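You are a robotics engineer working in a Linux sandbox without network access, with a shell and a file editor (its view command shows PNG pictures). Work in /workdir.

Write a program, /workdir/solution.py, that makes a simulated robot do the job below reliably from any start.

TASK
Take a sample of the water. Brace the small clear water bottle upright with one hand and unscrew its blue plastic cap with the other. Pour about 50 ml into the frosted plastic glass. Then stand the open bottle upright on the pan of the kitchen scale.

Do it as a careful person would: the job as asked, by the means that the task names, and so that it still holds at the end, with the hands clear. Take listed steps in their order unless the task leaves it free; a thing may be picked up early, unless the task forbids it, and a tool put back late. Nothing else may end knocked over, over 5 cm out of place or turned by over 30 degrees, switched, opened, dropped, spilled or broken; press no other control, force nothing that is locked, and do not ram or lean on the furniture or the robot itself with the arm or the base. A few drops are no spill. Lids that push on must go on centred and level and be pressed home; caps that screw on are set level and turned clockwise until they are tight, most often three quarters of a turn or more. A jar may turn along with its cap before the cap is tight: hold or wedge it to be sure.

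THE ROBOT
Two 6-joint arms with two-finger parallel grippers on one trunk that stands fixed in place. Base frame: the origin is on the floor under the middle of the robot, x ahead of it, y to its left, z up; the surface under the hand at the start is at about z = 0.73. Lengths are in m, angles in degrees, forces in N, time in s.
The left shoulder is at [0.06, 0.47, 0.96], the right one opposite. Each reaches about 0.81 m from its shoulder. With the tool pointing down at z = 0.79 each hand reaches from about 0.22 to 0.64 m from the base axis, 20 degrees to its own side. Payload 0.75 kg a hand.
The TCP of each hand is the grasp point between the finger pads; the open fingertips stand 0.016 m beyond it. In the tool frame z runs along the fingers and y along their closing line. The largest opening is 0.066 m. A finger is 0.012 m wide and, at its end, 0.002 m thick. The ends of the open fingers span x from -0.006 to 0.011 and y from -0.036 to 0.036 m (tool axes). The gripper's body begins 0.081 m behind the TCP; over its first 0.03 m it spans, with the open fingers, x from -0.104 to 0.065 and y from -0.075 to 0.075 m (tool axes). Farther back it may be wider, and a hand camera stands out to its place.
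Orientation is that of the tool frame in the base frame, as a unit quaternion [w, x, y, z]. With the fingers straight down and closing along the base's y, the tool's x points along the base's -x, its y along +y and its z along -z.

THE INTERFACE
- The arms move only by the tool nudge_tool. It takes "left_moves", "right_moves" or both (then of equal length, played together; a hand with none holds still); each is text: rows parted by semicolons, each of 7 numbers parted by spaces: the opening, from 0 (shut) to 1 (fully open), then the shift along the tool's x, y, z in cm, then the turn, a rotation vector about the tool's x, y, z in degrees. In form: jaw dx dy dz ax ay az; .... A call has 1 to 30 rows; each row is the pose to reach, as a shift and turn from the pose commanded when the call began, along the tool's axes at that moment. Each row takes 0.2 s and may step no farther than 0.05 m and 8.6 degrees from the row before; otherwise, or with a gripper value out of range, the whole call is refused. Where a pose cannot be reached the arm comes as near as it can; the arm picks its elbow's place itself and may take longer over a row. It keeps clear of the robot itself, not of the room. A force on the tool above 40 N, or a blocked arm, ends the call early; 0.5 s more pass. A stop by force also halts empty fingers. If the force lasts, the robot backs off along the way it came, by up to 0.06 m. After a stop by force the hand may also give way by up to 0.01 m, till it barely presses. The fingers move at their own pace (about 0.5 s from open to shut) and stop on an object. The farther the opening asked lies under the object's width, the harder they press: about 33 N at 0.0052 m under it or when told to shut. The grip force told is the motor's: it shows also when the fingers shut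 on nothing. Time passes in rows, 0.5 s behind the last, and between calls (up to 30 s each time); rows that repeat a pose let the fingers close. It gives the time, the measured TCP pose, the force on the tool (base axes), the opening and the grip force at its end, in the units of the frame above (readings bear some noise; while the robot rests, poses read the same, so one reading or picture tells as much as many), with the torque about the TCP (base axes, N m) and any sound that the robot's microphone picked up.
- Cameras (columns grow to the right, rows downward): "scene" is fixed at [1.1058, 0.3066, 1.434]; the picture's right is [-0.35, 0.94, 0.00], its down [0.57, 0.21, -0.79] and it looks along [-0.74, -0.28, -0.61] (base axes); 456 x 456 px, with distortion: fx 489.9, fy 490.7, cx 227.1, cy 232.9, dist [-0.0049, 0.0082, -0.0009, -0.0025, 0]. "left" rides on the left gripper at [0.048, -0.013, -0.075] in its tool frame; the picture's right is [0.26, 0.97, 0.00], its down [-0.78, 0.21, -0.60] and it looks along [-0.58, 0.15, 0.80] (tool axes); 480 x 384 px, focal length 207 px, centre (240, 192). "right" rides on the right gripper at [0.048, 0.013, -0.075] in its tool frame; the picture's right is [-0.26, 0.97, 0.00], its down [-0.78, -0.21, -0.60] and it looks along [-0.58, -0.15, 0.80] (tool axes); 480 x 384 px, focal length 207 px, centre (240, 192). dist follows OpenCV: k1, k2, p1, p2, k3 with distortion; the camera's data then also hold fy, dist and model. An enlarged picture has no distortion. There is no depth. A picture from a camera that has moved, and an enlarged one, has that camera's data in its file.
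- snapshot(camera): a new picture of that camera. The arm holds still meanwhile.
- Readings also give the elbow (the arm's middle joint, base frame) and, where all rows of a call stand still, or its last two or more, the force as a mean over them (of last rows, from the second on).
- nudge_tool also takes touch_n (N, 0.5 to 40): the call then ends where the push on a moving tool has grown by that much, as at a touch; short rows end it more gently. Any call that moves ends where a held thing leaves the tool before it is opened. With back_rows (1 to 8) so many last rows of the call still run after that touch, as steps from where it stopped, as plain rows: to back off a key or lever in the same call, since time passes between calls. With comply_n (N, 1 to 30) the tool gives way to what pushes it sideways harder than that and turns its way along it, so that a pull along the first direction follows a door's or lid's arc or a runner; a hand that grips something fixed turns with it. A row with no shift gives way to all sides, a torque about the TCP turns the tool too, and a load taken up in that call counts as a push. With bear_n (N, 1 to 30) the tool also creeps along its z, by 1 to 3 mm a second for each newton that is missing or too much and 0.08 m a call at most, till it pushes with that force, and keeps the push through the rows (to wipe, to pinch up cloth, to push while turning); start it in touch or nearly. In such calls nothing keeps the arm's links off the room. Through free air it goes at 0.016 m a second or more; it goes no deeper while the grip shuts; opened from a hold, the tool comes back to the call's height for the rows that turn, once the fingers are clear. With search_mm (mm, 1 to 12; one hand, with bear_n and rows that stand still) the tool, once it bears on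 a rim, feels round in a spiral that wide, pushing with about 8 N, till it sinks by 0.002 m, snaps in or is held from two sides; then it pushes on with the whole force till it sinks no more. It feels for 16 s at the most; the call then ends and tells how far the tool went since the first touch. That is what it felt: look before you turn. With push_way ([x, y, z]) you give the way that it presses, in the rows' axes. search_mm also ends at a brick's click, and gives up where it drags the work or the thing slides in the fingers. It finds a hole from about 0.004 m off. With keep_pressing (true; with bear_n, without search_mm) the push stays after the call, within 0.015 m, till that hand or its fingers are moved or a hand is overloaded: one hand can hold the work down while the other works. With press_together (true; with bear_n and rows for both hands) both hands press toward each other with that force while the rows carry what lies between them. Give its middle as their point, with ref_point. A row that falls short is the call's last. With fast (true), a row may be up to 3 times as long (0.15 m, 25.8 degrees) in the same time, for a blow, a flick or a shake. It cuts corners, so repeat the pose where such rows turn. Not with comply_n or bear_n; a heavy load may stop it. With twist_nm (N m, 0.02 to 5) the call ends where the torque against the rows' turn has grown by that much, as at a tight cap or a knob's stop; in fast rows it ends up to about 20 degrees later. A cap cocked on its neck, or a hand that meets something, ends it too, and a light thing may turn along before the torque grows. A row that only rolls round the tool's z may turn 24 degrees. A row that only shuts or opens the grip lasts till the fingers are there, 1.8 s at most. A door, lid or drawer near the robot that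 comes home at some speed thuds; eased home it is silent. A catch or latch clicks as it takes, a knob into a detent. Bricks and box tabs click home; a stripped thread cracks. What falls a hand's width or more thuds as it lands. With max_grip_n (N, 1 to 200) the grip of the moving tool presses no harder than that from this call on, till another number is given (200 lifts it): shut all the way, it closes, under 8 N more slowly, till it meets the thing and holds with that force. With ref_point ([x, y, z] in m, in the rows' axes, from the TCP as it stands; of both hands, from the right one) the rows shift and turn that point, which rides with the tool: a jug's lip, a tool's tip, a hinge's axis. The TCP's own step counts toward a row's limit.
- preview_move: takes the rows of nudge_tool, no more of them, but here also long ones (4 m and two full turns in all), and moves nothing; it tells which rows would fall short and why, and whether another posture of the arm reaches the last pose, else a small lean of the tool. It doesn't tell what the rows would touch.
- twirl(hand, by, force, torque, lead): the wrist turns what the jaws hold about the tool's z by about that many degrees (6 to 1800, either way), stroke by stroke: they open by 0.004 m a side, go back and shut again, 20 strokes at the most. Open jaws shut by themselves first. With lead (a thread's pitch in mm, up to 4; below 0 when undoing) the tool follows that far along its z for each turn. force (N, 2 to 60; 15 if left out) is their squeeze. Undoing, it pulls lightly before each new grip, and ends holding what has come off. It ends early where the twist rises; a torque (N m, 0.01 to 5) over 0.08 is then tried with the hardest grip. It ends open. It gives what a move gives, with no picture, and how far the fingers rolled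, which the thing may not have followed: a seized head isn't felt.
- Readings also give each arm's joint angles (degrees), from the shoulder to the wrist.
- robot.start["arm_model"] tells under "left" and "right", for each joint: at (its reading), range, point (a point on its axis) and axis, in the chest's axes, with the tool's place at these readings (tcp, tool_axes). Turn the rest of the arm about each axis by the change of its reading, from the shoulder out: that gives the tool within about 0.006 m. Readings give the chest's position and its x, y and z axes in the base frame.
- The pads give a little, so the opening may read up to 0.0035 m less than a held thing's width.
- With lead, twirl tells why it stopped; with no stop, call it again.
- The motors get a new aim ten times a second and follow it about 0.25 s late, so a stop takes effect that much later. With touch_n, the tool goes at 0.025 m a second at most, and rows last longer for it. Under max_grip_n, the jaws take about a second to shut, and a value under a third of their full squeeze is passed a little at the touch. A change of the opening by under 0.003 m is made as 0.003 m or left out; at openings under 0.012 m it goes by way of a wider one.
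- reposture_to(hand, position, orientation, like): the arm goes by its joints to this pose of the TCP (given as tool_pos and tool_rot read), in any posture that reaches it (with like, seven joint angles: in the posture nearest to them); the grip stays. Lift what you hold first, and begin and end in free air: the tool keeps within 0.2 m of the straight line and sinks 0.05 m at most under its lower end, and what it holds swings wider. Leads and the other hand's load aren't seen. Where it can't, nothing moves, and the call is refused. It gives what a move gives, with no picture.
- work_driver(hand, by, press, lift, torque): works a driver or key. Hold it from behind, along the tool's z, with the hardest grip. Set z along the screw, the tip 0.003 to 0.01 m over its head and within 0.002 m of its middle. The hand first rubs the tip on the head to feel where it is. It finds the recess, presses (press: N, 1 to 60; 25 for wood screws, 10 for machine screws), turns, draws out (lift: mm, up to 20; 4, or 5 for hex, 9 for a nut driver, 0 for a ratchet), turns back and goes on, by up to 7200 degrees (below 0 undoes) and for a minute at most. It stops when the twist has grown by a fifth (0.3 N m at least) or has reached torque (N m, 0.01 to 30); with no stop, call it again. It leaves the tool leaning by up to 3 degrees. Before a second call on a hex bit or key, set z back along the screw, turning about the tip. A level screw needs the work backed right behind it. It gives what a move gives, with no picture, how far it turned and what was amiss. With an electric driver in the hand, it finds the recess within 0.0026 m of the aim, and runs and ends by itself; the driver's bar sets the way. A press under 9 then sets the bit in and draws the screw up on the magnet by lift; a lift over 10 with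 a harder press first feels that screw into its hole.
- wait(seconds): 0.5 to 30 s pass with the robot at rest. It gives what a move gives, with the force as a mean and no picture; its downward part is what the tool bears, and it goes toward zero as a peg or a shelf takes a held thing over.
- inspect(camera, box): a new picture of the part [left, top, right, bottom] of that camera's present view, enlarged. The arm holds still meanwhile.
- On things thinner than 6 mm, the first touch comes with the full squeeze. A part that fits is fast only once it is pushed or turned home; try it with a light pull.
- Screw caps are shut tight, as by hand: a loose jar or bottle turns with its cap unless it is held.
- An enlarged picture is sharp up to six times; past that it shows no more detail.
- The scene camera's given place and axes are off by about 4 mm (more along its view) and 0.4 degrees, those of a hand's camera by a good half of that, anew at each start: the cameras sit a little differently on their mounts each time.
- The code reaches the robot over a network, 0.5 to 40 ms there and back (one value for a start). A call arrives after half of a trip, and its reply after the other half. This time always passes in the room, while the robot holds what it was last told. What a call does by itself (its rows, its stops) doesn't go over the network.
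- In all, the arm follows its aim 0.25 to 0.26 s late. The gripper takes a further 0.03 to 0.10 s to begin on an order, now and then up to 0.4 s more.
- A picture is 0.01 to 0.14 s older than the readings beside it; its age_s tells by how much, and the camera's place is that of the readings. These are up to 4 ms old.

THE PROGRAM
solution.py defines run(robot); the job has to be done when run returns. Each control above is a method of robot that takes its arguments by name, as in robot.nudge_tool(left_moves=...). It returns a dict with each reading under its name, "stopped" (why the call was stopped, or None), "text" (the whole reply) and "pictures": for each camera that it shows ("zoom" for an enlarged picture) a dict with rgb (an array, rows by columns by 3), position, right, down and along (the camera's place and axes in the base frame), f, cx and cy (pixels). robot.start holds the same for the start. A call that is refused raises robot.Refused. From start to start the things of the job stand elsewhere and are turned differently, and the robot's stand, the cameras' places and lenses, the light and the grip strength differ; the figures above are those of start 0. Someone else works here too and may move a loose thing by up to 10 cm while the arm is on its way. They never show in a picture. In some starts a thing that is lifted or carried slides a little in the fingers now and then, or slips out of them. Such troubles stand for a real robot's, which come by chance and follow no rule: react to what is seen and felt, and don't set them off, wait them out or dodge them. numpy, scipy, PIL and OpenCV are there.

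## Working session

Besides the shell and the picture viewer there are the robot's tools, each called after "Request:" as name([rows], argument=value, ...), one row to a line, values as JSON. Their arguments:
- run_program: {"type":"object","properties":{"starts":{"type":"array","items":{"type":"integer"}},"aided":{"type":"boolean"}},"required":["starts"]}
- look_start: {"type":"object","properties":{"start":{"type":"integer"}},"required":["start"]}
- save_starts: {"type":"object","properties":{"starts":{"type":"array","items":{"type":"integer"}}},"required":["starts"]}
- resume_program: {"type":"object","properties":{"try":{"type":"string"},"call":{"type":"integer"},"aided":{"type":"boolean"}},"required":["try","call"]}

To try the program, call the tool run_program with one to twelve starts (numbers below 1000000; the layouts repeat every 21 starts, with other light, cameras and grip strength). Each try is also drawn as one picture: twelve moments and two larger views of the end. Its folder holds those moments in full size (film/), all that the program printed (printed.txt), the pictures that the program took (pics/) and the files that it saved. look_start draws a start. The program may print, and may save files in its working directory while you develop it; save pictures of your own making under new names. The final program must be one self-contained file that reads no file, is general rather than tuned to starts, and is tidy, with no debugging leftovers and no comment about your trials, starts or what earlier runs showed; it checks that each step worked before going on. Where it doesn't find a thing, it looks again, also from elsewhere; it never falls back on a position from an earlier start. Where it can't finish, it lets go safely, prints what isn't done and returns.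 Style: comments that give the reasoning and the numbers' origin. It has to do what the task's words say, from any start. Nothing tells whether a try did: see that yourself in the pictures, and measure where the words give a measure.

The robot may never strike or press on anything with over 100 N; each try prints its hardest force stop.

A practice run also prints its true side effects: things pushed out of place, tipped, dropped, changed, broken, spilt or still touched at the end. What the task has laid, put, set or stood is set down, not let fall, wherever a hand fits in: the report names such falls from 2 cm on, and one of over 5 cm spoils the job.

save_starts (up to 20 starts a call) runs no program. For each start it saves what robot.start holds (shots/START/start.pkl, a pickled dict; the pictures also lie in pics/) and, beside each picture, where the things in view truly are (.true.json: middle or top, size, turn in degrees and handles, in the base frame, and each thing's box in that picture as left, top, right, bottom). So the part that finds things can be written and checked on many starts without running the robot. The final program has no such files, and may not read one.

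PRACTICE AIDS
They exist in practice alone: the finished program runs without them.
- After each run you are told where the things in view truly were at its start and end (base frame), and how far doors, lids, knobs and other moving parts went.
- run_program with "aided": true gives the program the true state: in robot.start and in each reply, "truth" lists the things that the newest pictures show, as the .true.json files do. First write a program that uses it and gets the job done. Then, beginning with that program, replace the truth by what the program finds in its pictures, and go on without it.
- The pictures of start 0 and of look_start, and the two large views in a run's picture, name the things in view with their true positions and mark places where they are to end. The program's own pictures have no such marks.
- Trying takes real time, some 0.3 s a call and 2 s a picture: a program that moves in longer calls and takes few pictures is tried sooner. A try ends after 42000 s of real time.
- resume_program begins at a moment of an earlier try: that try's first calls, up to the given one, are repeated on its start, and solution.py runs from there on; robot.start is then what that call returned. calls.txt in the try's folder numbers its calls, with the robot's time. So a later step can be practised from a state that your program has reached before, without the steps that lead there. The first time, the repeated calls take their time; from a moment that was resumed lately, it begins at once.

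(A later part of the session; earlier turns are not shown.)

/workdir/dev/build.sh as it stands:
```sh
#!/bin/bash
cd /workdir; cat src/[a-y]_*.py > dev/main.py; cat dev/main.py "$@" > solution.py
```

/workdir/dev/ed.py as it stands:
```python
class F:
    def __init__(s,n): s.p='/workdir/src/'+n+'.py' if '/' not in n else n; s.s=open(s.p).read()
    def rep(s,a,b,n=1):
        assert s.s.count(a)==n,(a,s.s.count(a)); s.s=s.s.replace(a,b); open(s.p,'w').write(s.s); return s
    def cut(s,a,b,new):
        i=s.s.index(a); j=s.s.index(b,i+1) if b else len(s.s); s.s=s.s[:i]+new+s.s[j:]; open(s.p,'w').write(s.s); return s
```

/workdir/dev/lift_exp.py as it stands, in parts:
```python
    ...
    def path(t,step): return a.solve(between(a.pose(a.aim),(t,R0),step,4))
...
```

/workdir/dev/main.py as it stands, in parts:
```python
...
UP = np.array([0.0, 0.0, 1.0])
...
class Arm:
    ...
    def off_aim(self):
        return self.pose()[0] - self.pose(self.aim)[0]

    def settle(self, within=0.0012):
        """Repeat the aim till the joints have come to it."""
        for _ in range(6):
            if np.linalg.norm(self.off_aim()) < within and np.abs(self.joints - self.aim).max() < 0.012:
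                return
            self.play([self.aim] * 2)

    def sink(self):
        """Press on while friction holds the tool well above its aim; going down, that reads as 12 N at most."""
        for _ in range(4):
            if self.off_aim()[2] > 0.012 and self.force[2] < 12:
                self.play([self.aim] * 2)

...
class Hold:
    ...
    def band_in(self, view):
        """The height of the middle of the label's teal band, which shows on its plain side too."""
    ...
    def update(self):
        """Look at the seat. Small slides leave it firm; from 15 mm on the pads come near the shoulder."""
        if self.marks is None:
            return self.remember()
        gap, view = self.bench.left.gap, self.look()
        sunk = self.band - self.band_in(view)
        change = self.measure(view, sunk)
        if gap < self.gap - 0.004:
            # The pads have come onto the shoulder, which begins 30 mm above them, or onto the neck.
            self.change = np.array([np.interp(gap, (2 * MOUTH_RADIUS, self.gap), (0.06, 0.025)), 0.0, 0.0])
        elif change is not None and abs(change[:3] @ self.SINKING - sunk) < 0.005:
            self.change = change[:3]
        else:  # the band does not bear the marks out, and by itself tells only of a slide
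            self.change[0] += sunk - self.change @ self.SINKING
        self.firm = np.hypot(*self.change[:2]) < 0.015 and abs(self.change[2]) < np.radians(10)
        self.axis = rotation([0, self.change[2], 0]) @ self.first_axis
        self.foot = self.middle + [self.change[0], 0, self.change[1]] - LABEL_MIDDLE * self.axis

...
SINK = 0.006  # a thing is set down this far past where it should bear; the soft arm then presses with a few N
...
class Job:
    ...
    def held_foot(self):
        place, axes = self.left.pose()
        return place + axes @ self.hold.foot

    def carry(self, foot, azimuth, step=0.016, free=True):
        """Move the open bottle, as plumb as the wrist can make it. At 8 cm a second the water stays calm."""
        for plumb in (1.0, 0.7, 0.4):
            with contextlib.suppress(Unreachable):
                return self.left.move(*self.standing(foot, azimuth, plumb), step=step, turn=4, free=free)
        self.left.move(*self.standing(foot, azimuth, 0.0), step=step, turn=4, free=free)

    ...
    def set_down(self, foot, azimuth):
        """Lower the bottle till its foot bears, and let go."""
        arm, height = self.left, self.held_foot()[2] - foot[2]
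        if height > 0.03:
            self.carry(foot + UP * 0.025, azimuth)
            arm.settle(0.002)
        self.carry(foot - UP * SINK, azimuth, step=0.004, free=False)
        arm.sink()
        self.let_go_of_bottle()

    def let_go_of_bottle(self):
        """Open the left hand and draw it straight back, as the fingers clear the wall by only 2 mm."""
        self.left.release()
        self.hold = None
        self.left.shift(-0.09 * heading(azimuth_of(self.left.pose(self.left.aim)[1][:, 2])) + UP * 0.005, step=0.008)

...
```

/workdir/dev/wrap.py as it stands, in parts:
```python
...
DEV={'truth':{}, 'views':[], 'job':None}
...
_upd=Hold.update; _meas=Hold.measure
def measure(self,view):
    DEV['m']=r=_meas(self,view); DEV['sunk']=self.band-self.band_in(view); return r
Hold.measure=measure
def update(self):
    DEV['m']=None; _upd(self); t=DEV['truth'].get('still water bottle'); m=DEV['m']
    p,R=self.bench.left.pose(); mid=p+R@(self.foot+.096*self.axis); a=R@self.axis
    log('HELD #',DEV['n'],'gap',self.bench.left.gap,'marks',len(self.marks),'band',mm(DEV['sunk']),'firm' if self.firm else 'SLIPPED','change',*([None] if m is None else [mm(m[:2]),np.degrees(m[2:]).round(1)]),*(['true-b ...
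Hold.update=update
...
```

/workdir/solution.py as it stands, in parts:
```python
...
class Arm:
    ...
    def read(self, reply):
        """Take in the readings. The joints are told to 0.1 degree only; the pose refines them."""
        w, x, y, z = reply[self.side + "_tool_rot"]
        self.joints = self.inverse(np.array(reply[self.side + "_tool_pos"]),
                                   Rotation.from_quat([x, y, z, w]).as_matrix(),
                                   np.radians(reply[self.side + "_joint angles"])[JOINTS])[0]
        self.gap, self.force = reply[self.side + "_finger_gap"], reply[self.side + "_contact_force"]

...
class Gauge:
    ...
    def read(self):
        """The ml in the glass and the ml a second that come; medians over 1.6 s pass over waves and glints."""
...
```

```bash
cd /workdir; for d in runs/027* runs/029*; do echo $d; awk '/>> set_down/{p=1} p&&/l\.(move|settle|sink|release)/{print} /<< set_down/{p=0; print "--"}' $d/log.txt | sed -E 's/ dq .* gap/ gap/; s/ q \[.*//' | grep -v release | awk '/^--/{print; next} {print}' | grep -B2 "l.sink" | cut -c1-150; done 2>&1 | head -120
```

```text
runs/027_start2
#3843 t=914.0   l.settle at [616. 111. 882.] off [-0.1 -0.6 -1.1] gap 0.0498 F [11.3, -6.0, -11.0]
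#3844 t=916.3   l.move at [617. 110. 858.] off [ 0.8 -1.8  5.6] gap 0.0498 F [-12.8, 7.5, 7.4]
#3844 t=916.3   l.sink at [617. 110. 858.] off [ 0.8 -1.8  5.6] gap 0.0498 F [-12.8, 7.5, 7.4]
runs/027_start4
#109 t=142.9   l.move at [ 428. -151.  881.] off [ 0.6 -2.  16.7] gap 0.052 F [-10.7, 18.8, 4.3]
#111 t=144.8   l.sink at [ 425. -150.  868.] off [-2.1 -1.9  3.8] gap 0.052 F [1.0, -3.3, 3.0]
--
#148 t=183.4   l.settle at [ 426. -149.  859.] off [0.4 0.3 1.7] gap 0.0517 F [-4.8, 5.8, 3.1]
#149 t=185.7   l.move at [ 429. -149.  834.] off [2.9 0.2 6.9] gap 0.0517 F [-8.5, 15.8, 10.5]
#149 t=185.7   l.sink at [ 429. -149.  834.] off [2.9 0.2 6.9] gap 0.0517 F [-8.5, 15.8, 10.5]
--
--
#182 t=221.1   l.move at [ 434. -154.  870.] off [ 3.5 -3.3 35.2] gap 0.0517 F [-10.8, 21.2, 4.2]
#184 t=223.0   l.sink at [ 431. -152.  842.] off [ 0.7 -1.4  7.2] gap 0.0517 F [-10.5, 19.0, 4.9]
--
#223 t=262.8   l.settle at [ 428. -144.  868.] off [-0.2 -0.5  1.2] gap 0.052 F [-10.3, 17.6, 5.6]
#224 t=265.1   l.move at [ 429. -146.  843.] off [ 0.7 -1.5  6.7] gap 0.052 F [-8.9, 15.9, 8.2]
#224 t=265.1   l.sink at [ 429. -146.  843.] off [ 0.7 -1.5  6.7] gap 0.052 F [-8.9, 15.9, 8.2]
--
--
#250 t=293.7   l.move at [ 428. -147.  842.] off [-0.5 -2.3 15.4] gap 0.0528 F [-10.0, 14.4, 6.4]
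#252 t=295.6   l.sink at [ 429. -146.  834.] off [ 0.1 -1.4  6.6] gap 0.0528 F [-9.8, 15.8, 7.8]
--
#433 t=391.2   l.settle at [618.  69. 889.] off [-0.3  0.3  0.6] gap 0.0517 F [-11.7, 13.5, 4.8]
#434 t=393.5   l.move at [620.  67. 865.] off [ 1.5 -2.4  7.4] gap 0.0517 F [-10.9, 12.4, 7.2]
#434 t=393.5   l.sink at [620.  67. 865.] off [ 1.5 -2.4  7.4] gap 0.0517 F [-10.9, 12.4, 7.2]
runs/027_start5
#284 t=221.9   l.settle at [665. 114. 879.] off [ 1.1 -0.2 -1.3] gap 0.0497 F [-14.8, 8.7, 5.0]
#285 t=224.3   l.move at [665. 113. 855.] off [ 1.2 -1.2  5.8] gap 0.0497 F [-14.0, 6.8, 6.6]
#285 t=224.3   l.sink at [665. 113. 855.] off [ 1.2 -1.2  5.8] gap 0.0497 F [-14.0, 6.8, 6.6]
runs/027_start6
#128 t=161.4   l.move at [ 403. -110.  859.] off [ 0.4 -1.8 14.8] gap 0.0507 F [-9.4, 15.5, 3.0]
#130 t=163.2   l.sink at [ 401. -110.  851.] off [-1.  -0.9  6.9] gap 0.0507 F [2.7, -2.2, 4.0]
--
#301 t=247.7   l.settle at [619. 112. 879.] off [ 1.8 -0.   0.7] gap 0.05 F [-4.1, 1.8, -8.5]
#302 t=250.0   l.move at [619. 111. 856.] off [ 1.2 -1.1  8.4] gap 0.05 F [-11.8, 8.1, 7.1]
#302 t=250.0   l.sink at [619. 111. 856.] off [ 1.2 -1.1  8.4] gap 0.05 F [-11.8, 8.1, 7.1]
runs/029_start10
#340 t=276.7   l.settle at [624. 114. 876.] off [-0.7 -1.8  0.1] gap 0.0512 F [-10.7, 6.2, 4.8]
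#341 t=279.1   l.move at [627. 116. 853.] off [ 2.2 -0.4  8.1] gap 0.0513 F [-13.2, 7.0, 9.6]
#341 t=279.1   l.sink at [627. 116. 853.] off [ 2.2 -0.4  8.1] gap 0.0513 F [-13.2, 7.0, 9.6]
runs/029_start11
#307 t=229.2   l.settle at [613.  70. 876.] off [-0.1  1.1 -0.8] gap 0.0513 F [-13.4, 16.4, 5.8]
#308 t=231.5   l.move at [612.  67. 844.] off [-0.5 -2.2 -1.2] gap 0.0513 F [-13.1, 15.9, 6.1]
#308 t=231.5   l.sink at [612.  67. 844.] off [-0.5 -2.2 -1.2] gap 0.0513 F [-13.1, 15.9, 6.1]
runs/029_start13
#291 t=224.1   l.settle at [614.  65. 876.] off [-0.  -1.3  1.4] gap 0.0511 F [1.9, -1.0, 1.7]
#292 t=226.5   l.move at [614.  65. 850.] off [ 0.7 -1.2  6.4] gap 0.0511 F [-11.6, 9.9, 8.5]
#292 t=226.5   l.sink at [614.  65. 850.] off [ 0.7 -1.2  6.4] gap 0.0511 F [-11.6, 9.9, 8.5]
runs/029_start4
#140 t=176.6   l.move at [ 397. -111.  872.] off [ 0.5 -3.   9.2] gap 0.051 F [2.4, -2.7, -9.4]
#140 t=176.6   l.sink at [ 397. -111.  872.] off [ 0.5 -3.   9.2] gap 0.051 F [2.4, -2.7, -9.4]
--
#251 t=289.2   l.settle at [ 401. -126.  858.] off [-1.  -0.5 -1.1] gap 0.0508 F [-1.4, 2.9, -10.5]
#252 t=291.6   l.move at [ 403. -127.  837.] off [ 1.3 -1.5  8.7] gap 0.0508 F [-7.8, 14.3, 7.2]
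#252 t=291.6   l.sink at [ 403. -127.  837.] off [ 1.3 -1.5  8.7] gap 0.0508 F [-7.8, 14.3, 7.2]
--
#445 t=389.8   l.settle at [614.  67. 880.] off [ 0.1 -1.   0.1] gap 0.0517 F [1.4, -1.9, 3.1]
#446 t=392.1   l.move at [615.  67. 857.] off [ 0.9 -0.7  7.3] gap 0.0517 F [-11.9, 12.7, 8.5]
#446 t=392.1   l.sink at [615.  67. 857.] off [ 0.9 -0.7  7.3] gap 0.0517 F [-11.9, 12.7, 8.5]
runs/029_start8
#154 t=170.8   l.settle at [ 374. -114.  820.] off [ 4.2 -7.8 32.8] gap 0.0504 F [9.9, -19.6, 20.4]
#160 t=176.9   l.move at [ 373. -112.  816.] off [-0.3  4.1 -5.5] gap 0.0501 F [6.9, -13.3, -1.8]
#160 t=176.9   l.sink at [ 373. -112.  816.] off [-0.3  4.1 -5.5] gap 0.0501 F [6.9, -13.3, -1.8]
runs/029_start9
#129 t=170.5   l.move at [ 351. -132.  860.] off [ 1.9 -0.7 10.7] gap 0.0499 F [-6.1, 13.8, 7.2]
#129 t=170.5   l.sink at [ 351. -132.  860.] off [ 1.9 -0.7 10.7] gap 0.0499 F [-6.1, 13.8, 7.2]
--
#317 t=257.2   l.settle at [618. 162. 887.] off [ 0.3 -1.1  0. ] gap 0.049 F [-13.8, 5.9, 1.8]
#318 t=259.6   l.move at [619. 164. 861.] off [1.1 0.3 5.5] gap 0.049 F [-11.7, 5.9, 9.1]
#318 t=259.6   l.sink at [619. 164. 861.] off [1.1 0.3 5.5] gap 0.049 F [-11.7, 5.9, 9.1]
```

```bash
cd /workdir; python - <<'E'
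import sys; sys.path.insert(0,'dev')
from ed import F
f=F('f_water')
f.rep('''        self.firm = np.hypot(*self.change[:2]) < 0.015 and abs(self.change[2]) < np.radians(10)
''','''        self.firm &= np.hypot(*self.change[:2]) < 0.015 and abs(self.change[2]) < np.radians(13)
''')
g=F('g_job')
g.cut('''        """Lower the bottle till its foot bears''','''        self.let_go_of_bottle()''','''        """Lower the bottle till its foot bears, which holds the tool back above its aim, and let go."""
        arm = self.left
        if self.held_foot()[2] - foot[2] > 0.03:
            self.carry(foot + UP * 0.025, azimuth)
            arm.settle(0.002)
        for depth in np.arange(SINK, 0.045, SINK):
            self.carry(foot - UP * depth, azimuth, step=0.004, free=False)
            arm.sink()
            if arm.off_aim()[2] > SINK / 2:
                break
''')
w=F('/workdir/dev/wrap.py')
w.rep('''def measure(self,view):
    DEV['m']=r=_meas(self,view); DEV['sunk']=self.band-self.band_in(view); return r''','''def measure(self,view,sunk):
    DEV['m']=r=_meas(self,view,sunk); DEV['sunk']=sunk; return r''')
w.rep("DEV['m']=None; _upd(self)","DEV['m']=None; DEV['sunk']=0; _upd(self)")
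w.rep("""'change',*([None]""","""'used',(self.change*[1000,1000,57.3]).round(),'change',*([None]""")
E
cat dev/g.sh; for d in runs/029_start13 runs/029_start10 runs/029_start9 runs/027_start5 runs/029_start4; do echo $d; grep -E "GAUGE|REST" $d/log.txt | awk '$1=="REST"||$7>0.5||$9>0' | tail -32| sed -E 's/GAUGE #[0-9]+ //' | paste - - | cut -c1-200; done
```

```text
#!/bin/bash
for d in "$@"; do echo == $d; grep -E "GAUGE|REST" $d/log.txt | awk '{ if($1=="GAUGE" && $7==0 && $9==0){last=$3" "$5; next} if(last!=""){printf "[dry %s] ",last; last=""} printf "%s | ", ($1=="GAUGE"? substr($3,5)" "$5" V"$7" r"$9" f"$11" q"$13 : $0)} END{print ""}'; done
runs/029_start13
t=200.93 tilt 81.3 V 8.6 run 1 fit 9.9 flow 1.8	t=201.08 tilt 81.3 V 14.8 run 1 fit 13.1 flow 6.6
t=201.22 tilt 81.3 V 13.3 run 1 fit 13.6 flow 6.6	t=201.84 tilt 82.2 V 17.2 run 0 fit 17.6 flow 6.4
t=201.98 tilt 82.2 V 4.7 run 1 fit 18.2 flow 5.9	t=202.12 tilt 82.2 V 25.4 run 1 fit 19.2 flow 6.1
t=202.27 tilt 82.2 V 17.2 run 1 fit 17.4 flow 4.9	t=202.41 tilt 82.2 V 22.0 run 0 fit 22.4 flow 6.3
t=202.55 tilt 82.2 V 16.4 run 0 fit 18.3 flow 3.3	t=202.70 tilt 82.2 V 25.4 run 1 fit 24.5 flow 7.3
t=202.84 tilt 82.2 V 28.0 run 1 fit 27.4 flow 10.7	t=202.98 tilt 82.2 V 22.9 run 0 fit 28.5 flow 9.5
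t=203.13 tilt 82.2 V 28.0 run 0 fit 28.4 flow 9.1	t=203.27 tilt 82.2 V 26.3 run 1 fit 26.6 flow 8.5
t=203.42 tilt 82.2 V 28.0 run 1 fit 28.4 flow 9.2	t=203.56 tilt 82.2 V 21.2 run 1 fit 27.4 flow 3.6
t=204.14 tilt 82.8 V 30.5 run 1 fit 29.9 flow 2.5	t=204.29 tilt 82.8 V 33.1 run 0 fit 31.3 flow 3.9
t=204.43 tilt 82.8 V 28.0 run 0 fit 32.0 flow 4.6	t=204.57 tilt 82.8 V 37.3 run 0 fit 35.1 flow 6.1
t=204.72 tilt 82.8 V 32.2 run 1 fit 32.4 flow 6.2	t=204.86 tilt 82.8 V 41.6 run 1 fit 40.4 flow 9.4
t=205.00 tilt 82.8 V 36.4 run 1 fit 37.3 flow 15.3	t=205.14 tilt 82.8 V 37.3 run 0 fit 37.8 flow 7.0
t=205.28 tilt 82.8 V 37.3 run 1 fit 38.4 flow 6.7	t=205.43 tilt 82.8 V 37.3 run 0 fit 38.4 flow 5.7
t=205.57 tilt 82.8 V 39.8 run 0 fit 39.3 flow 5.9	t=205.71 tilt 82.8 V 37.3 run 1 fit 38.8 flow 4.6
t=205.85 tilt 82.8 V 41.6 run 0 fit 41.8 flow 5.9	t=206.00 tilt 82.8 V 37.3 run 0 fit 37.4 flow 0.4
t=206.88 tilt 83.9 V 48.8 run 1 fit 49.1 flow 7.4	REST 56.9 [56.9 56.9 56. ] after [49.1  7.4] lag 1.05 tilt 83.9
runs/029_start10
t=253.48 tilt 86.3 V 18.8 run 1 fit 19.2 flow 14.9	t=253.63 tilt 86.3 V 18.8 run 1 fit 19.9 flow 12.7
t=253.77 tilt 86.3 V 21.2 run 1 fit 21.6 flow 12.3	t=253.91 tilt 86.3 V 21.2 run 1 fit 22.3 flow 10.7
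t=254.06 tilt 86.3 V 23.7 run 1 fit 24.0 flow 10.7	t=254.20 tilt 86.3 V 23.7 run 1 fit 24.5 flow 10.0
t=254.35 tilt 86.3 V 23.7 run 1 fit 25.5 flow 9.3	t=254.50 tilt 86.3 V 24.6 run 1 fit 25.2 flow 8.2
t=254.65 tilt 86.3 V 27.1 run 1 fit 26.2 flow 7.6	t=254.79 tilt 86.3 V 27.1 run 0 fit 27.4 flow 6.9
t=254.93 tilt 86.3 V 27.1 run 1 fit 28.2 flow 5.9	t=255.07 tilt 86.3 V 26.3 run 1 fit 28.1 flow 5.8
t=255.21 tilt 86.3 V 27.1 run 0 fit 27.3 flow 4.6	t=255.94 tilt 86.9 V 33.1 run 1 fit 30.8 flow 4.8
t=256.09 tilt 86.9 V 31.4 run 1 fit 31.5 flow 4.6	t=256.23 tilt 86.9 V 34.7 run 1 fit 34.7 flow 5.2
t=256.37 tilt 86.9 V 33.9 run 1 fit 34.1 flow 5.9	t=256.52 tilt 86.9 V 35.6 run 1 fit 35.9 flow 6.5
t=256.66 tilt 86.9 V 33.9 run 1 fit 35.4 flow 4.9	t=256.80 tilt 86.9 V 36.4 run 1 fit 36.6 flow 4.5
t=256.94 tilt 86.9 V 37.3 run 1 fit 37.2 flow 4.5	t=257.07 tilt 86.9 V 39.0 run 1 fit 38.2 flow 5.1
t=257.22 tilt 86.9 V 38.1 run 1 fit 38.9 flow 5.0	t=257.36 tilt 86.9 V 39.8 run 0 fit 40.1 flow 5.1
t=257.50 tilt 86.9 V 39.0 run 0 fit 39.8 flow 5.0	t=257.64 tilt 86.9 V 41.6 run 0 fit 41.8 flow 6.0
t=257.77 tilt 86.9 V 41.6 run 0 fit 41.8 flow 5.1	t=257.91 tilt 86.9 V 42.5 run 0 fit 42.7 flow 5.5
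t=258.05 tilt 86.9 V 42.5 run 0 fit 43.3 flow 5.2	t=258.19 tilt 86.9 V 47.0 run 1 fit 44.4 flow 6.2
t=258.32 tilt 86.9 V 46.1 run 0 fit 46.3 flow 6.2	REST 48.8 [48.8 48.8 48.8] after [46.3  6.2] lag 0.41 tilt 86.9
runs/029_start9
t=232.03 tilt 84.8 V 10.2 run 1 fit 12.7 flow 17.1	t=232.17 tilt 84.8 V 8.6 run 1 fit 11.6 flow 8.5
t=232.32 tilt 84.8 V 11.7 run 1 fit 11.8 flow 5.2	t=233.04 tilt 86.0 V 18.0 run 1 fit 16.2 flow 5.9
t=233.19 tilt 86.0 V 18.0 run 1 fit 18.2 flow 6.8	t=233.33 tilt 86.0 V 18.0 run 1 fit 19.3 flow 7.2
t=233.48 tilt 86.0 V 19.5 run 1 fit 19.8 flow 7.2	t=233.62 tilt 86.0 V 21.2 run 1 fit 20.9 flow 7.7
t=233.76 tilt 86.0 V 22.9 run 1 fit 22.6 flow 7.3	t=233.91 tilt 86.0 V 25.4 run 1 fit 24.6 flow 8.7
t=234.05 tilt 86.0 V 22.0 run 1 fit 25.2 flow 6.9	t=234.19 tilt 86.0 V 26.3 run 1 fit 26.7 flow 7.9
t=234.33 tilt 86.0 V 23.7 run 1 fit 24.3 flow 6.9	t=234.48 tilt 86.0 V 22.9 run 1 fit 24.8 flow 5.1
t=235.34 tilt 86.6 V 31.4 run 1 fit 28.5 flow 4.4	t=235.48 tilt 86.6 V 31.4 run 1 fit 31.6 flow 6.5
t=235.63 tilt 86.6 V 29.7 run 1 fit 32.4 flow 6.0	t=235.77 tilt 86.6 V 35.6 run 1 fit 34.0 flow 8.2
t=235.90 tilt 86.6 V 34.7 run 1 fit 35.2 flow 8.5	t=236.04 tilt 86.6 V 38.1 run 1 fit 38.5 flow 9.6
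t=236.19 tilt 86.6 V 33.1 run 1 fit 37.2 flow 7.2	t=236.33 tilt 86.6 V 34.7 run 1 fit 34.9 flow 6.0
t=236.48 tilt 86.6 V 39.0 run 1 fit 35.8 flow 6.1	t=236.62 tilt 86.6 V 36.4 run 1 fit 36.6 flow 5.4
t=236.76 tilt 86.6 V 38.1 run 1 fit 38.4 flow 5.1	t=236.91 tilt 86.6 V 43.4 run 1 fit 39.4 flow 6.7
t=237.05 tilt 86.6 V 41.6 run 1 fit 41.9 flow 6.7	t=237.19 tilt 86.6 V 40.7 run 1 fit 42.6 flow 5.4
t=237.34 tilt 86.6 V 44.3 run 1 fit 43.9 flow 6.9	t=237.48 tilt 86.6 V 40.7 run 1 fit 42.8 flow 6.1
t=237.61 tilt 86.6 V 44.3 run 0 fit 44.6 flow 7.5	REST 47.9 [47.9 47.9 47.9] after [44.6  7.5] lag 0.45 tilt 86.6
runs/027_start5
t=195.43 tilt 82.1 V 7.0 run 0 fit 7.2 flow 5.6	t=195.58 tilt 82.1 V 7.8 run 1 fit 8.0 flow 7.0
t=195.73 tilt 82.1 V 0.0 run 1 fit 8.9 flow 5.6	t=195.88 tilt 82.1 V 5.5 run 1 fit 5.3 flow 1.0
t=196.03 tilt 82.1 V 0.0 run 1 fit -0.4 flow 1.0	t=196.18 tilt 82.1 V 7.8 run 0 fit 4.9 flow 0.0
t=197.36 tilt 83.0 V 13.3 run 1 fit 13.6 flow 5.3	t=197.51 tilt 83.0 V 12.5 run 1 fit 14.6 flow 6.6
t=197.66 tilt 83.0 V 14.1 run 1 fit 14.2 flow 4.2	t=197.81 tilt 83.0 V 16.4 run 1 fit 15.3 flow 6.9
t=197.95 tilt 83.0 V 15.6 run 1 fit 16.3 flow 6.9	t=198.10 tilt 83.0 V 15.6 run 1 fit 16.5 flow 4.5
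t=198.85 tilt 83.8 V 17.2 run 1 fit 18.2 flow 3.3	t=199.01 tilt 83.8 V 23.7 run 1 fit 20.6 flow 5.3
t=199.16 tilt 83.8 V 24.6 run 1 fit 24.9 flow 6.1	t=199.31 tilt 83.8 V 26.3 run 1 fit 26.5 flow 7.5
t=199.46 tilt 83.8 V 28.8 run 1 fit 28.1 flow 8.8	t=199.61 tilt 83.8 V 25.4 run 1 fit 29.5 flow 9.0
t=199.77 tilt 83.8 V 29.7 run 1 fit 30.2 flow 9.7	t=199.91 tilt 83.8 V 31.4 run 1 fit 31.4 flow 8.4
t=200.06 tilt 83.8 V 32.2 run 1 fit 32.6 flow 8.3	t=200.21 tilt 83.8 V 31.4 run 1 fit 33.7 flow 8.3
t=200.36 tilt 83.8 V 32.2 run 1 fit 33.0 flow 7.8	t=200.52 tilt 83.8 V 32.2 run 1 fit 33.4 flow 5.9
t=200.67 tilt 83.8 V 33.1 run 1 fit 33.3 flow 5.5	t=200.82 tilt 83.8 V 30.5 run 1 fit 33.5 flow 3.7
t=201.65 tilt 85.4 V 37.3 run 1 fit 37.2 flow 4.0	t=201.79 tilt 85.4 V 40.7 run 1 fit 38.4 flow 5.9
t=201.94 tilt 85.4 V 42.5 run 1 fit 42.0 flow 7.3	t=202.08 tilt 85.4 V 42.5 run 1 fit 43.4 flow 8.4
t=202.23 tilt 85.4 V 46.1 run 1 fit 46.3 flow 11.0	REST 51.5 [51.5 51.5 51.5] after [46.3 11. ] lag 0.48 tilt 85.4
runs/029_start4
t=364.09 tilt 83.0 V 14.1 run 0 fit 14.5 flow 13.8	t=364.23 tilt 83.0 V 13.3 run 0 fit 16.1 flow 11.9
t=364.36 tilt 83.0 V 9.4 run 0 fit 14.7 flow 9.0	t=364.49 tilt 83.0 V 16.4 run 0 fit 16.0 flow 9.4
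t=364.63 tilt 83.0 V 10.2 run 0 fit 11.7 flow 7.5	t=365.64 tilt 83.8 V 14.1 run 1 fit 14.1 flow 1.0
t=365.78 tilt 83.8 V 20.3 run 1 fit 14.8 flow 3.8	t=365.92 tilt 83.8 V 18.8 run 1 fit 18.9 flow 3.9
t=366.06 tilt 83.8 V 20.3 run 1 fit 20.7 flow 7.2	t=366.20 tilt 83.8 V 22.9 run 0 fit 23.5 flow 15.4
t=366.33 tilt 83.8 V 22.9 run 1 fit 24.1 flow 11.2	t=366.47 tilt 83.8 V 23.7 run 1 fit 24.5 flow 9.4
t=366.61 tilt 83.8 V 27.1 run 1 fit 26.0 flow 10.2	t=366.75 tilt 83.8 V 27.1 run 0 fit 27.5 flow 10.1
t=366.89 tilt 83.8 V 26.3 run 1 fit 28.7 flow 9.2	t=367.03 tilt 83.8 V 29.7 run 1 fit 30.1 flow 9.5
t=367.17 tilt 83.8 V 28.0 run 1 fit 28.7 flow 8.2	t=367.30 tilt 83.8 V 31.4 run 0 fit 31.5 flow 7.5
t=367.44 tilt 83.8 V 28.0 run 0 fit 30.3 flow 7.4	t=367.58 tilt 83.8 V 28.0 run 0 fit 29.1 flow 6.0
t=367.72 tilt 83.8 V 33.1 run 0 fit 29.9 flow 6.0	t=367.85 tilt 83.8 V 31.4 run 0 fit 31.6 flow 5.4
t=368.00 tilt 83.8 V 31.4 run 0 fit 32.2 flow 4.6	t=368.14 tilt 83.8 V 33.1 run 0 fit 32.6 flow 3.9
t=369.24 tilt 85.0 V 38.1 run 1 fit 38.3 flow 4.6	t=369.38 tilt 85.0 V 33.1 run 0 fit 36.8 flow 2.9
t=369.51 tilt 85.0 V 37.3 run 1 fit 37.5 flow 3.5	t=369.65 tilt 85.0 V 39.0 run 1 fit 37.9 flow 3.1
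t=369.79 tilt 85.0 V 41.6 run 1 fit 39.7 flow 4.2	t=369.93 tilt 85.0 V 42.5 run 1 fit 42.8 flow 6.4
t=370.07 tilt 85.0 V 43.4 run 1 fit 44.1 flow 8.8	REST 49.7 [49.7 49.7 50.6] after [44.1  8.8] lag 0.64 tilt 85.0
```

```bash
cd /workdir; cat > dev/t35.py <<'E'
import numpy as np, itertools
def sim(rng,win,last,noise,k4=4,minmiss=0):
    A=rng.uniform(9,15); K=rng.uniform(.6,1.5); on=rng.uniform(80,81); s=dict(t=0,V=0,cmd=78.,th=78.,hist=[],cm=[(0,78.)])
    def adv(dt):
        for _ in range(int(round(dt/.02))):
            s['t']+=.02; c=[x for tt,x in s['cm'] if tt<=s['t']-.3 or tt==0][-1]; s['th']+=np.clip(c-s['th'],-.7,.7)
            e=max(0,s['th']-on-s['V']/A); s['Q']=K*10*(e/3)**2; s['V']+=s['Q']*.02; s['hist'].append(s['V'])
    R=[]; flow=0; stepped=0; n=0
    while s['t']<80:
        if flow<1: adv(.3)
        adv(.14); Vs=s['hist'][max(0,len(s['hist'])-10)]
        z=max(0,Vs-1.5+rng.normal()*noise*(s['Q']>.5)+(rng.normal()*8 if rng.random()<.05 and s['Q']>.5 else 0)) if Vs>4 else 0
        now=s['t']; R.append((now-.1,z)); running=s['Q']>1 and rng.random()<.6
        rec=[r for r in R if r[0]>now-win]
        f=np.median([(b[1]-a[1])/(b[0]-a[0]) for a,b in itertools.combinations(rec,2) if b[0]>a[0]+.4] or [0])
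        vol=np.median([v+f*(now-t) for t,v in rec[-last:]]); flow=max(f,running*(7 if len(rec)<4 else 1))
        miss=50-vol
        if miss<2+flow*.5: break
        if flow<1 or (miss>max(k4*flow,minmiss) and now>stepped+1):
            s['cmd']+=1; s['cm'].append((now,s['cmd']+rng.normal()*.25)); adv(.7); stepped=s['t']
    q=s['Q']; s['cm'].append((s['t'],s['cmd']-14)); adv(1.5); return s['V'],q
for noise in(1.2,3):
  for win,last,k4,mm in((1.6,3,4,0),(2.4,3,4,0),(2.4,5,4,0),(2.4,5,4,10),(3,5,4,10),(2.4,7,4,10),(2.0,5,4,10),(2.4,5,5,10)):
    rng=np.random.default_rng(0); r=np.array([sim(rng,win,last,noise,k4,mm) for _ in range(150)])
    print(noise,win,last,k4,mm,np.percentile(r[:,0],[0,5,50,95,100]).round(1),np.percentile(r[:,1],[50,95]).round(1))
E
python dev/t35.py
```

```text
1.2 1.6 3 4 0 [26.2 44.2 48.3 53.  58.6] [4.  7.5]
1.2 2.4 3 4 0 [44.6 45.9 48.5 54.1 58.8] [3.2 6.9]
1.2 2.4 5 4 0 [45.7 46.6 48.5 52.2 62.7] [2.9 5.7]
1.2 2.4 5 4 10 [43.4 46.5 48.5 53.1 60.5] [2.6 5.4]
1.2 3 5 4 10 [44.7 46.4 48.5 54.6 59.5] [2.5 5.1]
1.2 2.4 7 4 10 [44.2 46.3 48.3 53.1 62.3] [2.6 5.4]
1.2 2.0 5 4 10 [35.8 46.1 48.6 52.4 56.6] [3.1 6.5]
1.2 2.4 5 5 10 [45.8 46.8 48.7 54.1 59.2] [2.4 5.7]
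3 1.6 3 4 0 [25.4 37.9 46.6 55.2 59.7] [5.3 8.5]
3 2.4 3 4 0 [40.7 42.6 47.6 54.5 59.4] [4.2 7.7]
3 2.4 5 4 0 [40.4 44.  48.  54.9 63.5] [4.  6.6]
3 2.4 5 4 10 [40.5 43.8 47.9 53.3 60.5] [3.9 7. ]
3 3 5 4 10 [41.6 44.1 47.7 52.9 58.2] [3.3 6.4]
3 2.4 7 4 10 [41.1 43.6 47.7 53.6 60.3] [3.8 6.8]
3 2.0 5 4 10 [38.1 42.3 47.4 54.9 60.5] [4.4 8.2]
3 2.4 5 5 10 [40.3 43.8 47.9 55.1 60.6] [3.7 7.1]
```

```bash
cd /workdir; sed -i 's/if flow<1 or (miss>max(k4\*flow,minmiss) and now>stepped+1):/if (flow<1 and vol<3) or (miss>k4*flow and now>stepped+minmiss):/; s/for win,last,k4,mm in((.*)):/for win,last,k4,mm in((1.6,3,4,1),(2.4,3,4,1),(2.4,5,4,1),(2.4,5,4,1.5),(2.0,5,4,1),(2.0,5,4,1.5),(2.4,7,4,1.5),(2.4,5,3,1.5)):/' dev/t35.py; python dev/t35.py
```

```text
1.2 1.6 3 4 1 [30.6 44.  48.5 52.6 54.7] [4.1 7.5]
1.2 2.4 3 4 1 [44.6 46.4 48.5 53.  57.1] [2.8 6.3]
1.2 2.4 5 4 1 [45.7 46.3 48.5 51.9 54.2] [2.8 5.5]
1.2 2.4 5 4 1.5 [45.8 46.6 48.6 52.  54.8] [2.8 5.5]
1.2 2.0 5 4 1 [44.3 46.3 48.5 52.3 55.3] [3.5 6.6]
1.2 2.0 5 4 1.5 [45.3 46.7 48.7 51.7 56.1] [3.4 6. ]
1.2 2.4 7 4 1.5 [45.  46.6 48.7 52.4 54.2] [2.9 5.5]
1.2 2.4 5 3 1.5 [45.1 46.6 48.6 52.2 54.4] [3.5 6.4]
3 1.6 3 4 1 [ 9.5 41.  46.8 51.9 56.6] [4.8 8.3]
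3 2.4 3 4 1 [41.4 42.6 47.6 52.3 57.2] [4.2 6.6]
3 2.4 5 4 1 [36.8 44.4 48.6 52.8 60.4] [4.1 6.5]
3 2.4 5 4 1.5 [42.2 44.5 48.4 53.3 56.5] [3.6 6.6]
3 2.0 5 4 1 [39.5 43.1 47.9 53.7 55.4] [4.3 7.3]
3 2.0 5 4 1.5 [37.7 42.  47.4 52.7 54.8] [4.3 6.9]
3 2.4 7 4 1.5 [42.3 43.9 48.3 53.6 56.4] [3.7 6.1]
3 2.4 5 3 1.5 [39.7 44.2 47.7 52.9 55.3] [4.  6.6]
```

```bash
cd /workdir; python - <<'E'
import sys; sys.path.insert(0,'dev')
from ed import F
f=F('f_water')
f.rep('medians over 1.6 s','medians over 2.4 s').rep('now - 1.6]','now - 2.4]').rep('recent[-3:]','recent[-5:]')
g=F('g_job')
g.rep('''            if flow < 1 or (missing > 4 * flow and self.bench.now > stepped + 1):
''','''            if (flow < 1 and volume < 3) or (missing > 3 * flow and self.bench.now > stepped + 1.2):
''')
E
dev/build.sh dev/wrap.py; python -c "import ast;ast.parse(open('solution.py').read())"
```

```text
(no output)
```

Request:
run_program(starts=[8,2,14,16,17,18], aided=true)

```text
start 8: the program ran to its end; ended at 204 s after 272 calls; force stops 0; side effects: none; picture: runs/030_start8/film.png
truly, at the start (base frame, m): still water bottle middle [0.37, -0.118, 0.826], turned -98.0 degrees; frosted plastic glass middle [0.464, 0.132, 0.763], turned 48.0 degrees; kitchen scale pan top [0.61, 0.118, 0.748], turned 0.0 degrees; bottle cap middle [0.37, -0.118, 0.918], turned -98.0 degrees; plastic spoon middle [0.267, -0.446, 0.785], turned -149.0 degrees; large plastic mug middle [0.251, -0.439, 0.773], turned 120.0 degrees
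truly, at the end (base frame, m): still water bottle middle [0.611, 0.117, 0.844], turned -68.0 degrees; frosted plastic glass middle [0.464, 0.132, 0.763], turned 48.0 degrees; kitchen scale pan top [0.61, 0.118, 0.748], turned 0.0 degrees; plastic spoon middle [0.267, -0.446, 0.785], turned -149.0 degrees; large plastic mug middle [0.251, -0.439, 0.773], turned 120.0 degrees; wooden cube middle [0.555, 0.345, 0.75], turned -78.0 degrees; kitchen scale middle [0.61, 0.1, 0.739], turned 0.0 degrees; steel nail middle [0.308, -0.663, 0.835], turned -97.0 degrees; bottle cap middle [0.405, -0.315, 0.738], turned 37.0 degrees; kitchen scale tare button middle [0.665, 0.014, 0.749], slid to -0.0 (shut 0.0, open 0.002); wooden cube middle [0.485, 0.46, 0.75], turned -49.0 degrees; tape measure middle [0.501, -0.678, 0.747], turned -143.0 degrees; tape lock slider middle [0.469, -0.697, 0.747], slid to 0.0 (shut 0.0, open 0.007); funnel middle [0.85, 0.15, 0.792], turned -70.0 degrees; polystyrene foam block middle [0.3, -0.752, 0.776], turned -97.0 degrees
truly, parts that move: tape lock slider slides from 0 (shut) to 7 (open) mm: 0 at the start, 0 to 0 on the way, 0 at the end; kitchen scale tare button slides from 0 (shut) to 2 (open) mm: -0 at the start, -0 to -0 on the way, -0 at the end; measuring tape hook slides from 0 (shut) to 45 (open) mm: -0 at the start, -0 to -0 on the way, -0 at the end
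poured 52 ml
done

start 2: the program ran to its end; ended at 239 s after 297 calls; force stops 0; side effects: none; picture: runs/030_start2/film.png
truly, at the start (base frame, m): still water bottle middle [0.403, 0.024, 0.826], turned 120.0 degrees; frosted plastic glass middle [0.393, 0.204, 0.763], turned 175.0 degrees; kitchen scale pan top [0.61, 0.118, 0.748], turned 0.0 degrees; bottle cap middle [0.403, 0.024, 0.918], turned 120.0 degrees; wooden cube middle [0.555, 0.345, 0.75], turned -78.0 degrees
truly, at the end (base frame, m): still water bottle middle [0.611, 0.116, 0.844], turned 145.0 degrees; frosted plastic glass middle [0.393, 0.204, 0.763], turned 175.0 degrees; kitchen scale pan top [0.61, 0.118, 0.748], turned 0.0 degrees; plastic spoon middle [0.267, -0.446, 0.785], turned -149.0 degrees; large plastic mug middle [0.251, -0.44, 0.773], turned 120.0 degrees; kitchen scale middle [0.61, 0.1, 0.739], turned 0.0 degrees; steel nail middle [0.307, -0.664, 0.835], turned -97.0 degrees; bottle cap middle [0.329, -0.274, 0.738], turned -94.0 degrees; steel nail middle [0.303, -0.708, 0.835], turned -97.0 degrees; kitchen scale tare button middle [0.665, 0.014, 0.749], slid to -0.0 (shut 0.0, open 0.002); measuring tape hook middle [0.46, -0.669, 0.747], slid to -0.0 (shut 0.0, open 0.045); funnel middle [0.85, 0.15, 0.792], turned -70.0 degrees; tape measure middle [0.501, -0.679, 0.747], turned -143.0 degrees; polystyrene foam block middle [0.299, -0.752, 0.776], turned -97.0 degrees; steel nail middle [0.29, -0.8, 0.835], turned -97.0 degrees
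truly, parts that move: measuring tape hook slides from 0 (shut) to 45 (open) mm: -0 at the start, -0 to -0 on the way, -0 at the end; kitchen scale tare button slides from 0 (shut) to 2 (open) mm: -0 at the start, -0 to -0 on the way, -0 at the end
poured 46 ml
done

start 14: the program ran to its end; ended at 281 s after 343 calls; force stops 0; side effects: none; picture: runs/030_start14/film.png
truly, at the start (base frame, m): still water bottle middle [0.431, -0.112, 0.826], turned -145.0 degrees; frosted plastic glass middle [0.36, 0.031, 0.763], turned 27.0 degrees; kitchen scale pan top [0.61, 0.068, 0.748], turned 0.0 degrees; bottle cap middle [0.431, -0.112, 0.918], turned -145.0 degrees; kitchen scale middle [0.61, 0.05, 0.739], turned 0.0 degrees; wooden cube middle [0.555, 0.295, 0.75], turned -78.0 degrees; wooden cube middle [0.485, 0.41, 0.75], turned -49.0 degrees; wooden cube middle [0.585, 0.355, 0.75], turned -63.0 degrees; kitchen scale tare button middle [0.665, -0.036, 0.749], slid to -0.0 (shut 0.0, open 0.002)
truly, at the end (base frame, m): still water bottle middle [0.614, 0.068, 0.844], turned -76.0 degrees; frosted plastic glass middle [0.36, 0.031, 0.763], turned 27.0 degrees; kitchen scale pan top [0.61, 0.068, 0.748], turned 0.0 degrees; plastic spoon middle [0.267, -0.496, 0.785], turned -149.0 degrees; large plastic mug middle [0.251, -0.489, 0.773], turned 120.0 degrees; kitchen scale middle [0.61, 0.05, 0.739], turned 0.0 degrees; wooden cube middle [0.555, 0.295, 0.75], turned -78.0 degrees; wooden cube middle [0.68, 0.212, 0.75], turned -82.0 degrees; bottle cap middle [0.35, -0.271, 0.738], turned 9.0 degrees; wooden cube middle [0.585, 0.355, 0.75], turned -63.0 degrees; kitchen scale tare button middle [0.665, -0.036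, 0.749], slid to -0.0 (shut 0.0, open 0.002); wooden cube middle [0.485, 0.41, 0.75], turned -49.0 degrees; funnel middle [0.85, 0.1, 0.792], turned -70.0 degrees
truly, parts that move: kitchen scale tare button slides from 0 (shut) to 2 (open) mm: -0 at the start, -0 to -0 on the way, -0 at the end; measuring tape hook slides from 0 (shut) to 45 (open) mm: -0 at the start, -0 to -0 on the way, -0 at the end
poured 50 ml
done

start 16: the program ran to its end; ended at 228 s after 292 calls; force stops 0; side effects: none; picture: runs/030_start16/film.png
truly, at the start (base frame, m): still water bottle middle [0.356, -0.112, 0.826], turned -3.0 degrees; frosted plastic glass middle [0.365, 0.202, 0.763], turned -58.0 degrees; kitchen scale pan top [0.61, 0.118, 0.748], turned 0.0 degrees; bottle cap middle [0.356, -0.112, 0.918], turned -3.0 degrees; kitchen scale middle [0.61, 0.1, 0.739], turned 0.0 degrees; plastic spoon middle [0.267, -0.446, 0.785], turned -149.0 degrees; large plastic mug middle [0.251, -0.439, 0.773], turned 120.0 degrees; kitchen scale tare button middle [0.665, 0.014, 0.749], slid to -0.0 (shut 0.0, open 0.002)
truly, at the end (base frame, m): still water bottle middle [0.607, 0.121, 0.844], turned 39.0 degrees; frosted plastic glass middle [0.365, 0.202, 0.763], turned -58.0 degrees; plastic spoon middle [0.267, -0.446, 0.785], turned -149.0 degrees; large plastic mug middle [0.251, -0.439, 0.773], turned 120.0 degrees; kitchen scale middle [0.61, 0.1, 0.739], turned 0.0 degrees; steel nail middle [0.308, -0.663, 0.835], turned -97.0 degrees; wooden cube middle [0.68, 0.262, 0.75], turned -82.0 degrees; kitchen scale tare button middle [0.665, 0.014, 0.749], slid to -0.0 (shut 0.0, open 0.002); bottle cap middle [0.486, -0.268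, 0.738], turned 132.0 degrees; tape measure middle [0.501, -0.678, 0.747], turned -143.0 degrees; tape lock slider middle [0.469, -0.697, 0.747], slid to 0.0 (shut 0.0, open 0.007); polystyrene foam block middle [0.3, -0.752, 0.776], turned -97.0 degrees; funnel middle [0.85, 0.15, 0.792], turned -70.0 degrees
truly, parts that move: kitchen scale tare button slides from 0 (shut) to 2 (open) mm: -0 at the start, -0 to -0 on the way, -0 at the end; tape lock slider slides from 0 (shut) to 7 (open) mm: 0 at the start, 0 to 0 on the way, 0 at the end; measuring tape hook slides from 0 (shut) to 45 (open) mm: -0 at the start, -0 to -0 on the way, -0 at the end
poured 50 ml
done

start 17: the program ran to its end; ended at 560 s after 580 calls; force stops 0; side effects: none; picture: runs/030_start17/film.png
truly, at the start (base frame, m): still water bottle middle [0.339, -0.116, 0.826], turned 38.0 degrees; frosted plastic glass middle [0.455, 0.156, 0.763], turned 36.0 degrees; kitchen scale pan top [0.61, 0.068, 0.748], turned 0.0 degrees; bottle cap middle [0.339, -0.116, 0.918], turned 38.0 degrees; wooden cube middle [0.555, 0.295, 0.75], turned -78.0 degrees; kitchen scale middle [0.61, 0.05, 0.739], turned 0.0 degrees; plastic spoon middle [0.267, -0.496, 0.785], turned -149.0 degrees; wooden cube middle [0.485, 0.41, 0.75], turned -49.0 degrees
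truly, at the end (base frame, m): still water bottle middle [0.608, 0.071, 0.844], turned 74.0 degrees; frosted plastic glass middle [0.455, 0.156, 0.763], turned 36.0 degrees; kitchen scale pan top [0.61, 0.068, 0.748], turned 0.0 degrees; plastic spoon middle [0.267, -0.496, 0.785], turned -149.0 degrees; wooden cube middle [0.555, 0.295, 0.75], turned -78.0 degrees; large plastic mug middle [0.251, -0.489, 0.773], turned 120.0 degrees; wooden cube middle [0.68, 0.212, 0.75], turned -82.0 degrees; kitchen scale middle [0.61, 0.05, 0.739], turned 0.0 degrees; bottle cap middle [0.384, -0.311, 0.738], turned -176.0 degrees; wooden cube middle [0.585, 0.355, 0.75], turned -63.0 degrees; wooden cube middle [0.485, 0.41, 0.75], turned -49.0 degrees; kitchen scale tare button middle [0.665, -0.036, 0.749], slid to -0.0 (shut 0.0, open 0.002); funnel middle [0.85, 0.1, 0.792], turned -70.0 degrees; sorting tray middle [0.83, 0.31, 0.745], turned -87.0 degrees
truly, parts that move: kitchen scale tare button slides from 0 (shut) to 2 (open) mm: -0 at the start, -0 to -0 on the way, -0 at the end; measuring tape hook slides from 0 (shut) to 45 (open) mm: -0 at the start, -0 to -0 on the way, -0 at the end
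taking the bottle anew: the bottle has slipped
taking the bottle anew: the bottle has slipped
taking the bottle anew: the bottle has slipped
trying again: the bottle has slipped
taking the bottle anew: the bottle has slipped
trying again: the bottle has slipped
taking the bottle anew: the bottle has slipped
trying again: the bottle has slipped
taking the bottle anew: the bottle has slipped
trying again: the bottle has slipped
taking the bottle anew: the bottle has slipped
poured 50 ml
done

start 18: the program ran to its end; ended at 218 s after 286 calls; force stops 0; side effects: none; picture: runs/030_start18/film.png
truly, at the start (base frame, m): still water bottle middle [0.317, -0.115, 0.826], turned 33.0 degrees; frosted plastic glass middle [0.395, 0.131, 0.763], turned 151.0 degrees; kitchen scale pan top [0.61, 0.068, 0.748], turned 0.0 degrees; bottle cap middle [0.317, -0.115, 0.918], turned 33.0 degrees; wooden cube middle [0.555, 0.295, 0.75], turned -78.0 degrees; kitchen scale middle [0.61, 0.05, 0.739], turned 0.0 degrees; plastic spoon middle [0.267, -0.496, 0.785], turned -149.0 degrees; wooden cube middle [0.485, 0.41, 0.75], turned -49.0 degrees; wooden cube middle [0.585, 0.355, 0.75], turned -63.0 degrees; large plastic mug middle [0.251, -0.489, 0.773], turned 120.0 degrees
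truly, at the end (base frame, m): still water bottle middle [0.609, 0.071, 0.844], turned 73.0 degrees; frosted plastic glass middle [0.395, 0.131, 0.763], turned 151.0 degrees; kitchen scale pan top [0.61, 0.068, 0.748], turned 0.0 degrees; plastic spoon middle [0.267, -0.496, 0.785], turned -149.0 degrees; large plastic mug middle [0.251, -0.489, 0.773], turned 120.0 degrees; wooden cube middle [0.555, 0.295, 0.75], turned -78.0 degrees; kitchen scale middle [0.61, 0.05, 0.739], turned 0.0 degrees; bottle cap middle [0.447, -0.275, 0.738], turned 171.0 degrees; steel nail middle [0.308, -0.713, 0.835], turned -97.0 degrees; kitchen scale tare button middle [0.665, -0.036, 0.749], slid to -0.0 (shut 0.0, open 0.002); funnel middle [0.85, 0.1, 0.792], turned -70.0 degrees
truly, parts that move: kitchen scale tare button slides from 0 (shut) to 2 (open) mm: -0 at the start, -0 to -0 on the way, -0 at the end; measuring tape hook slides from 0 (shut) to 45 (open) mm: -0 at the start, -0 to -0 on the way, -0 at the end
poured 51 ml
done
```

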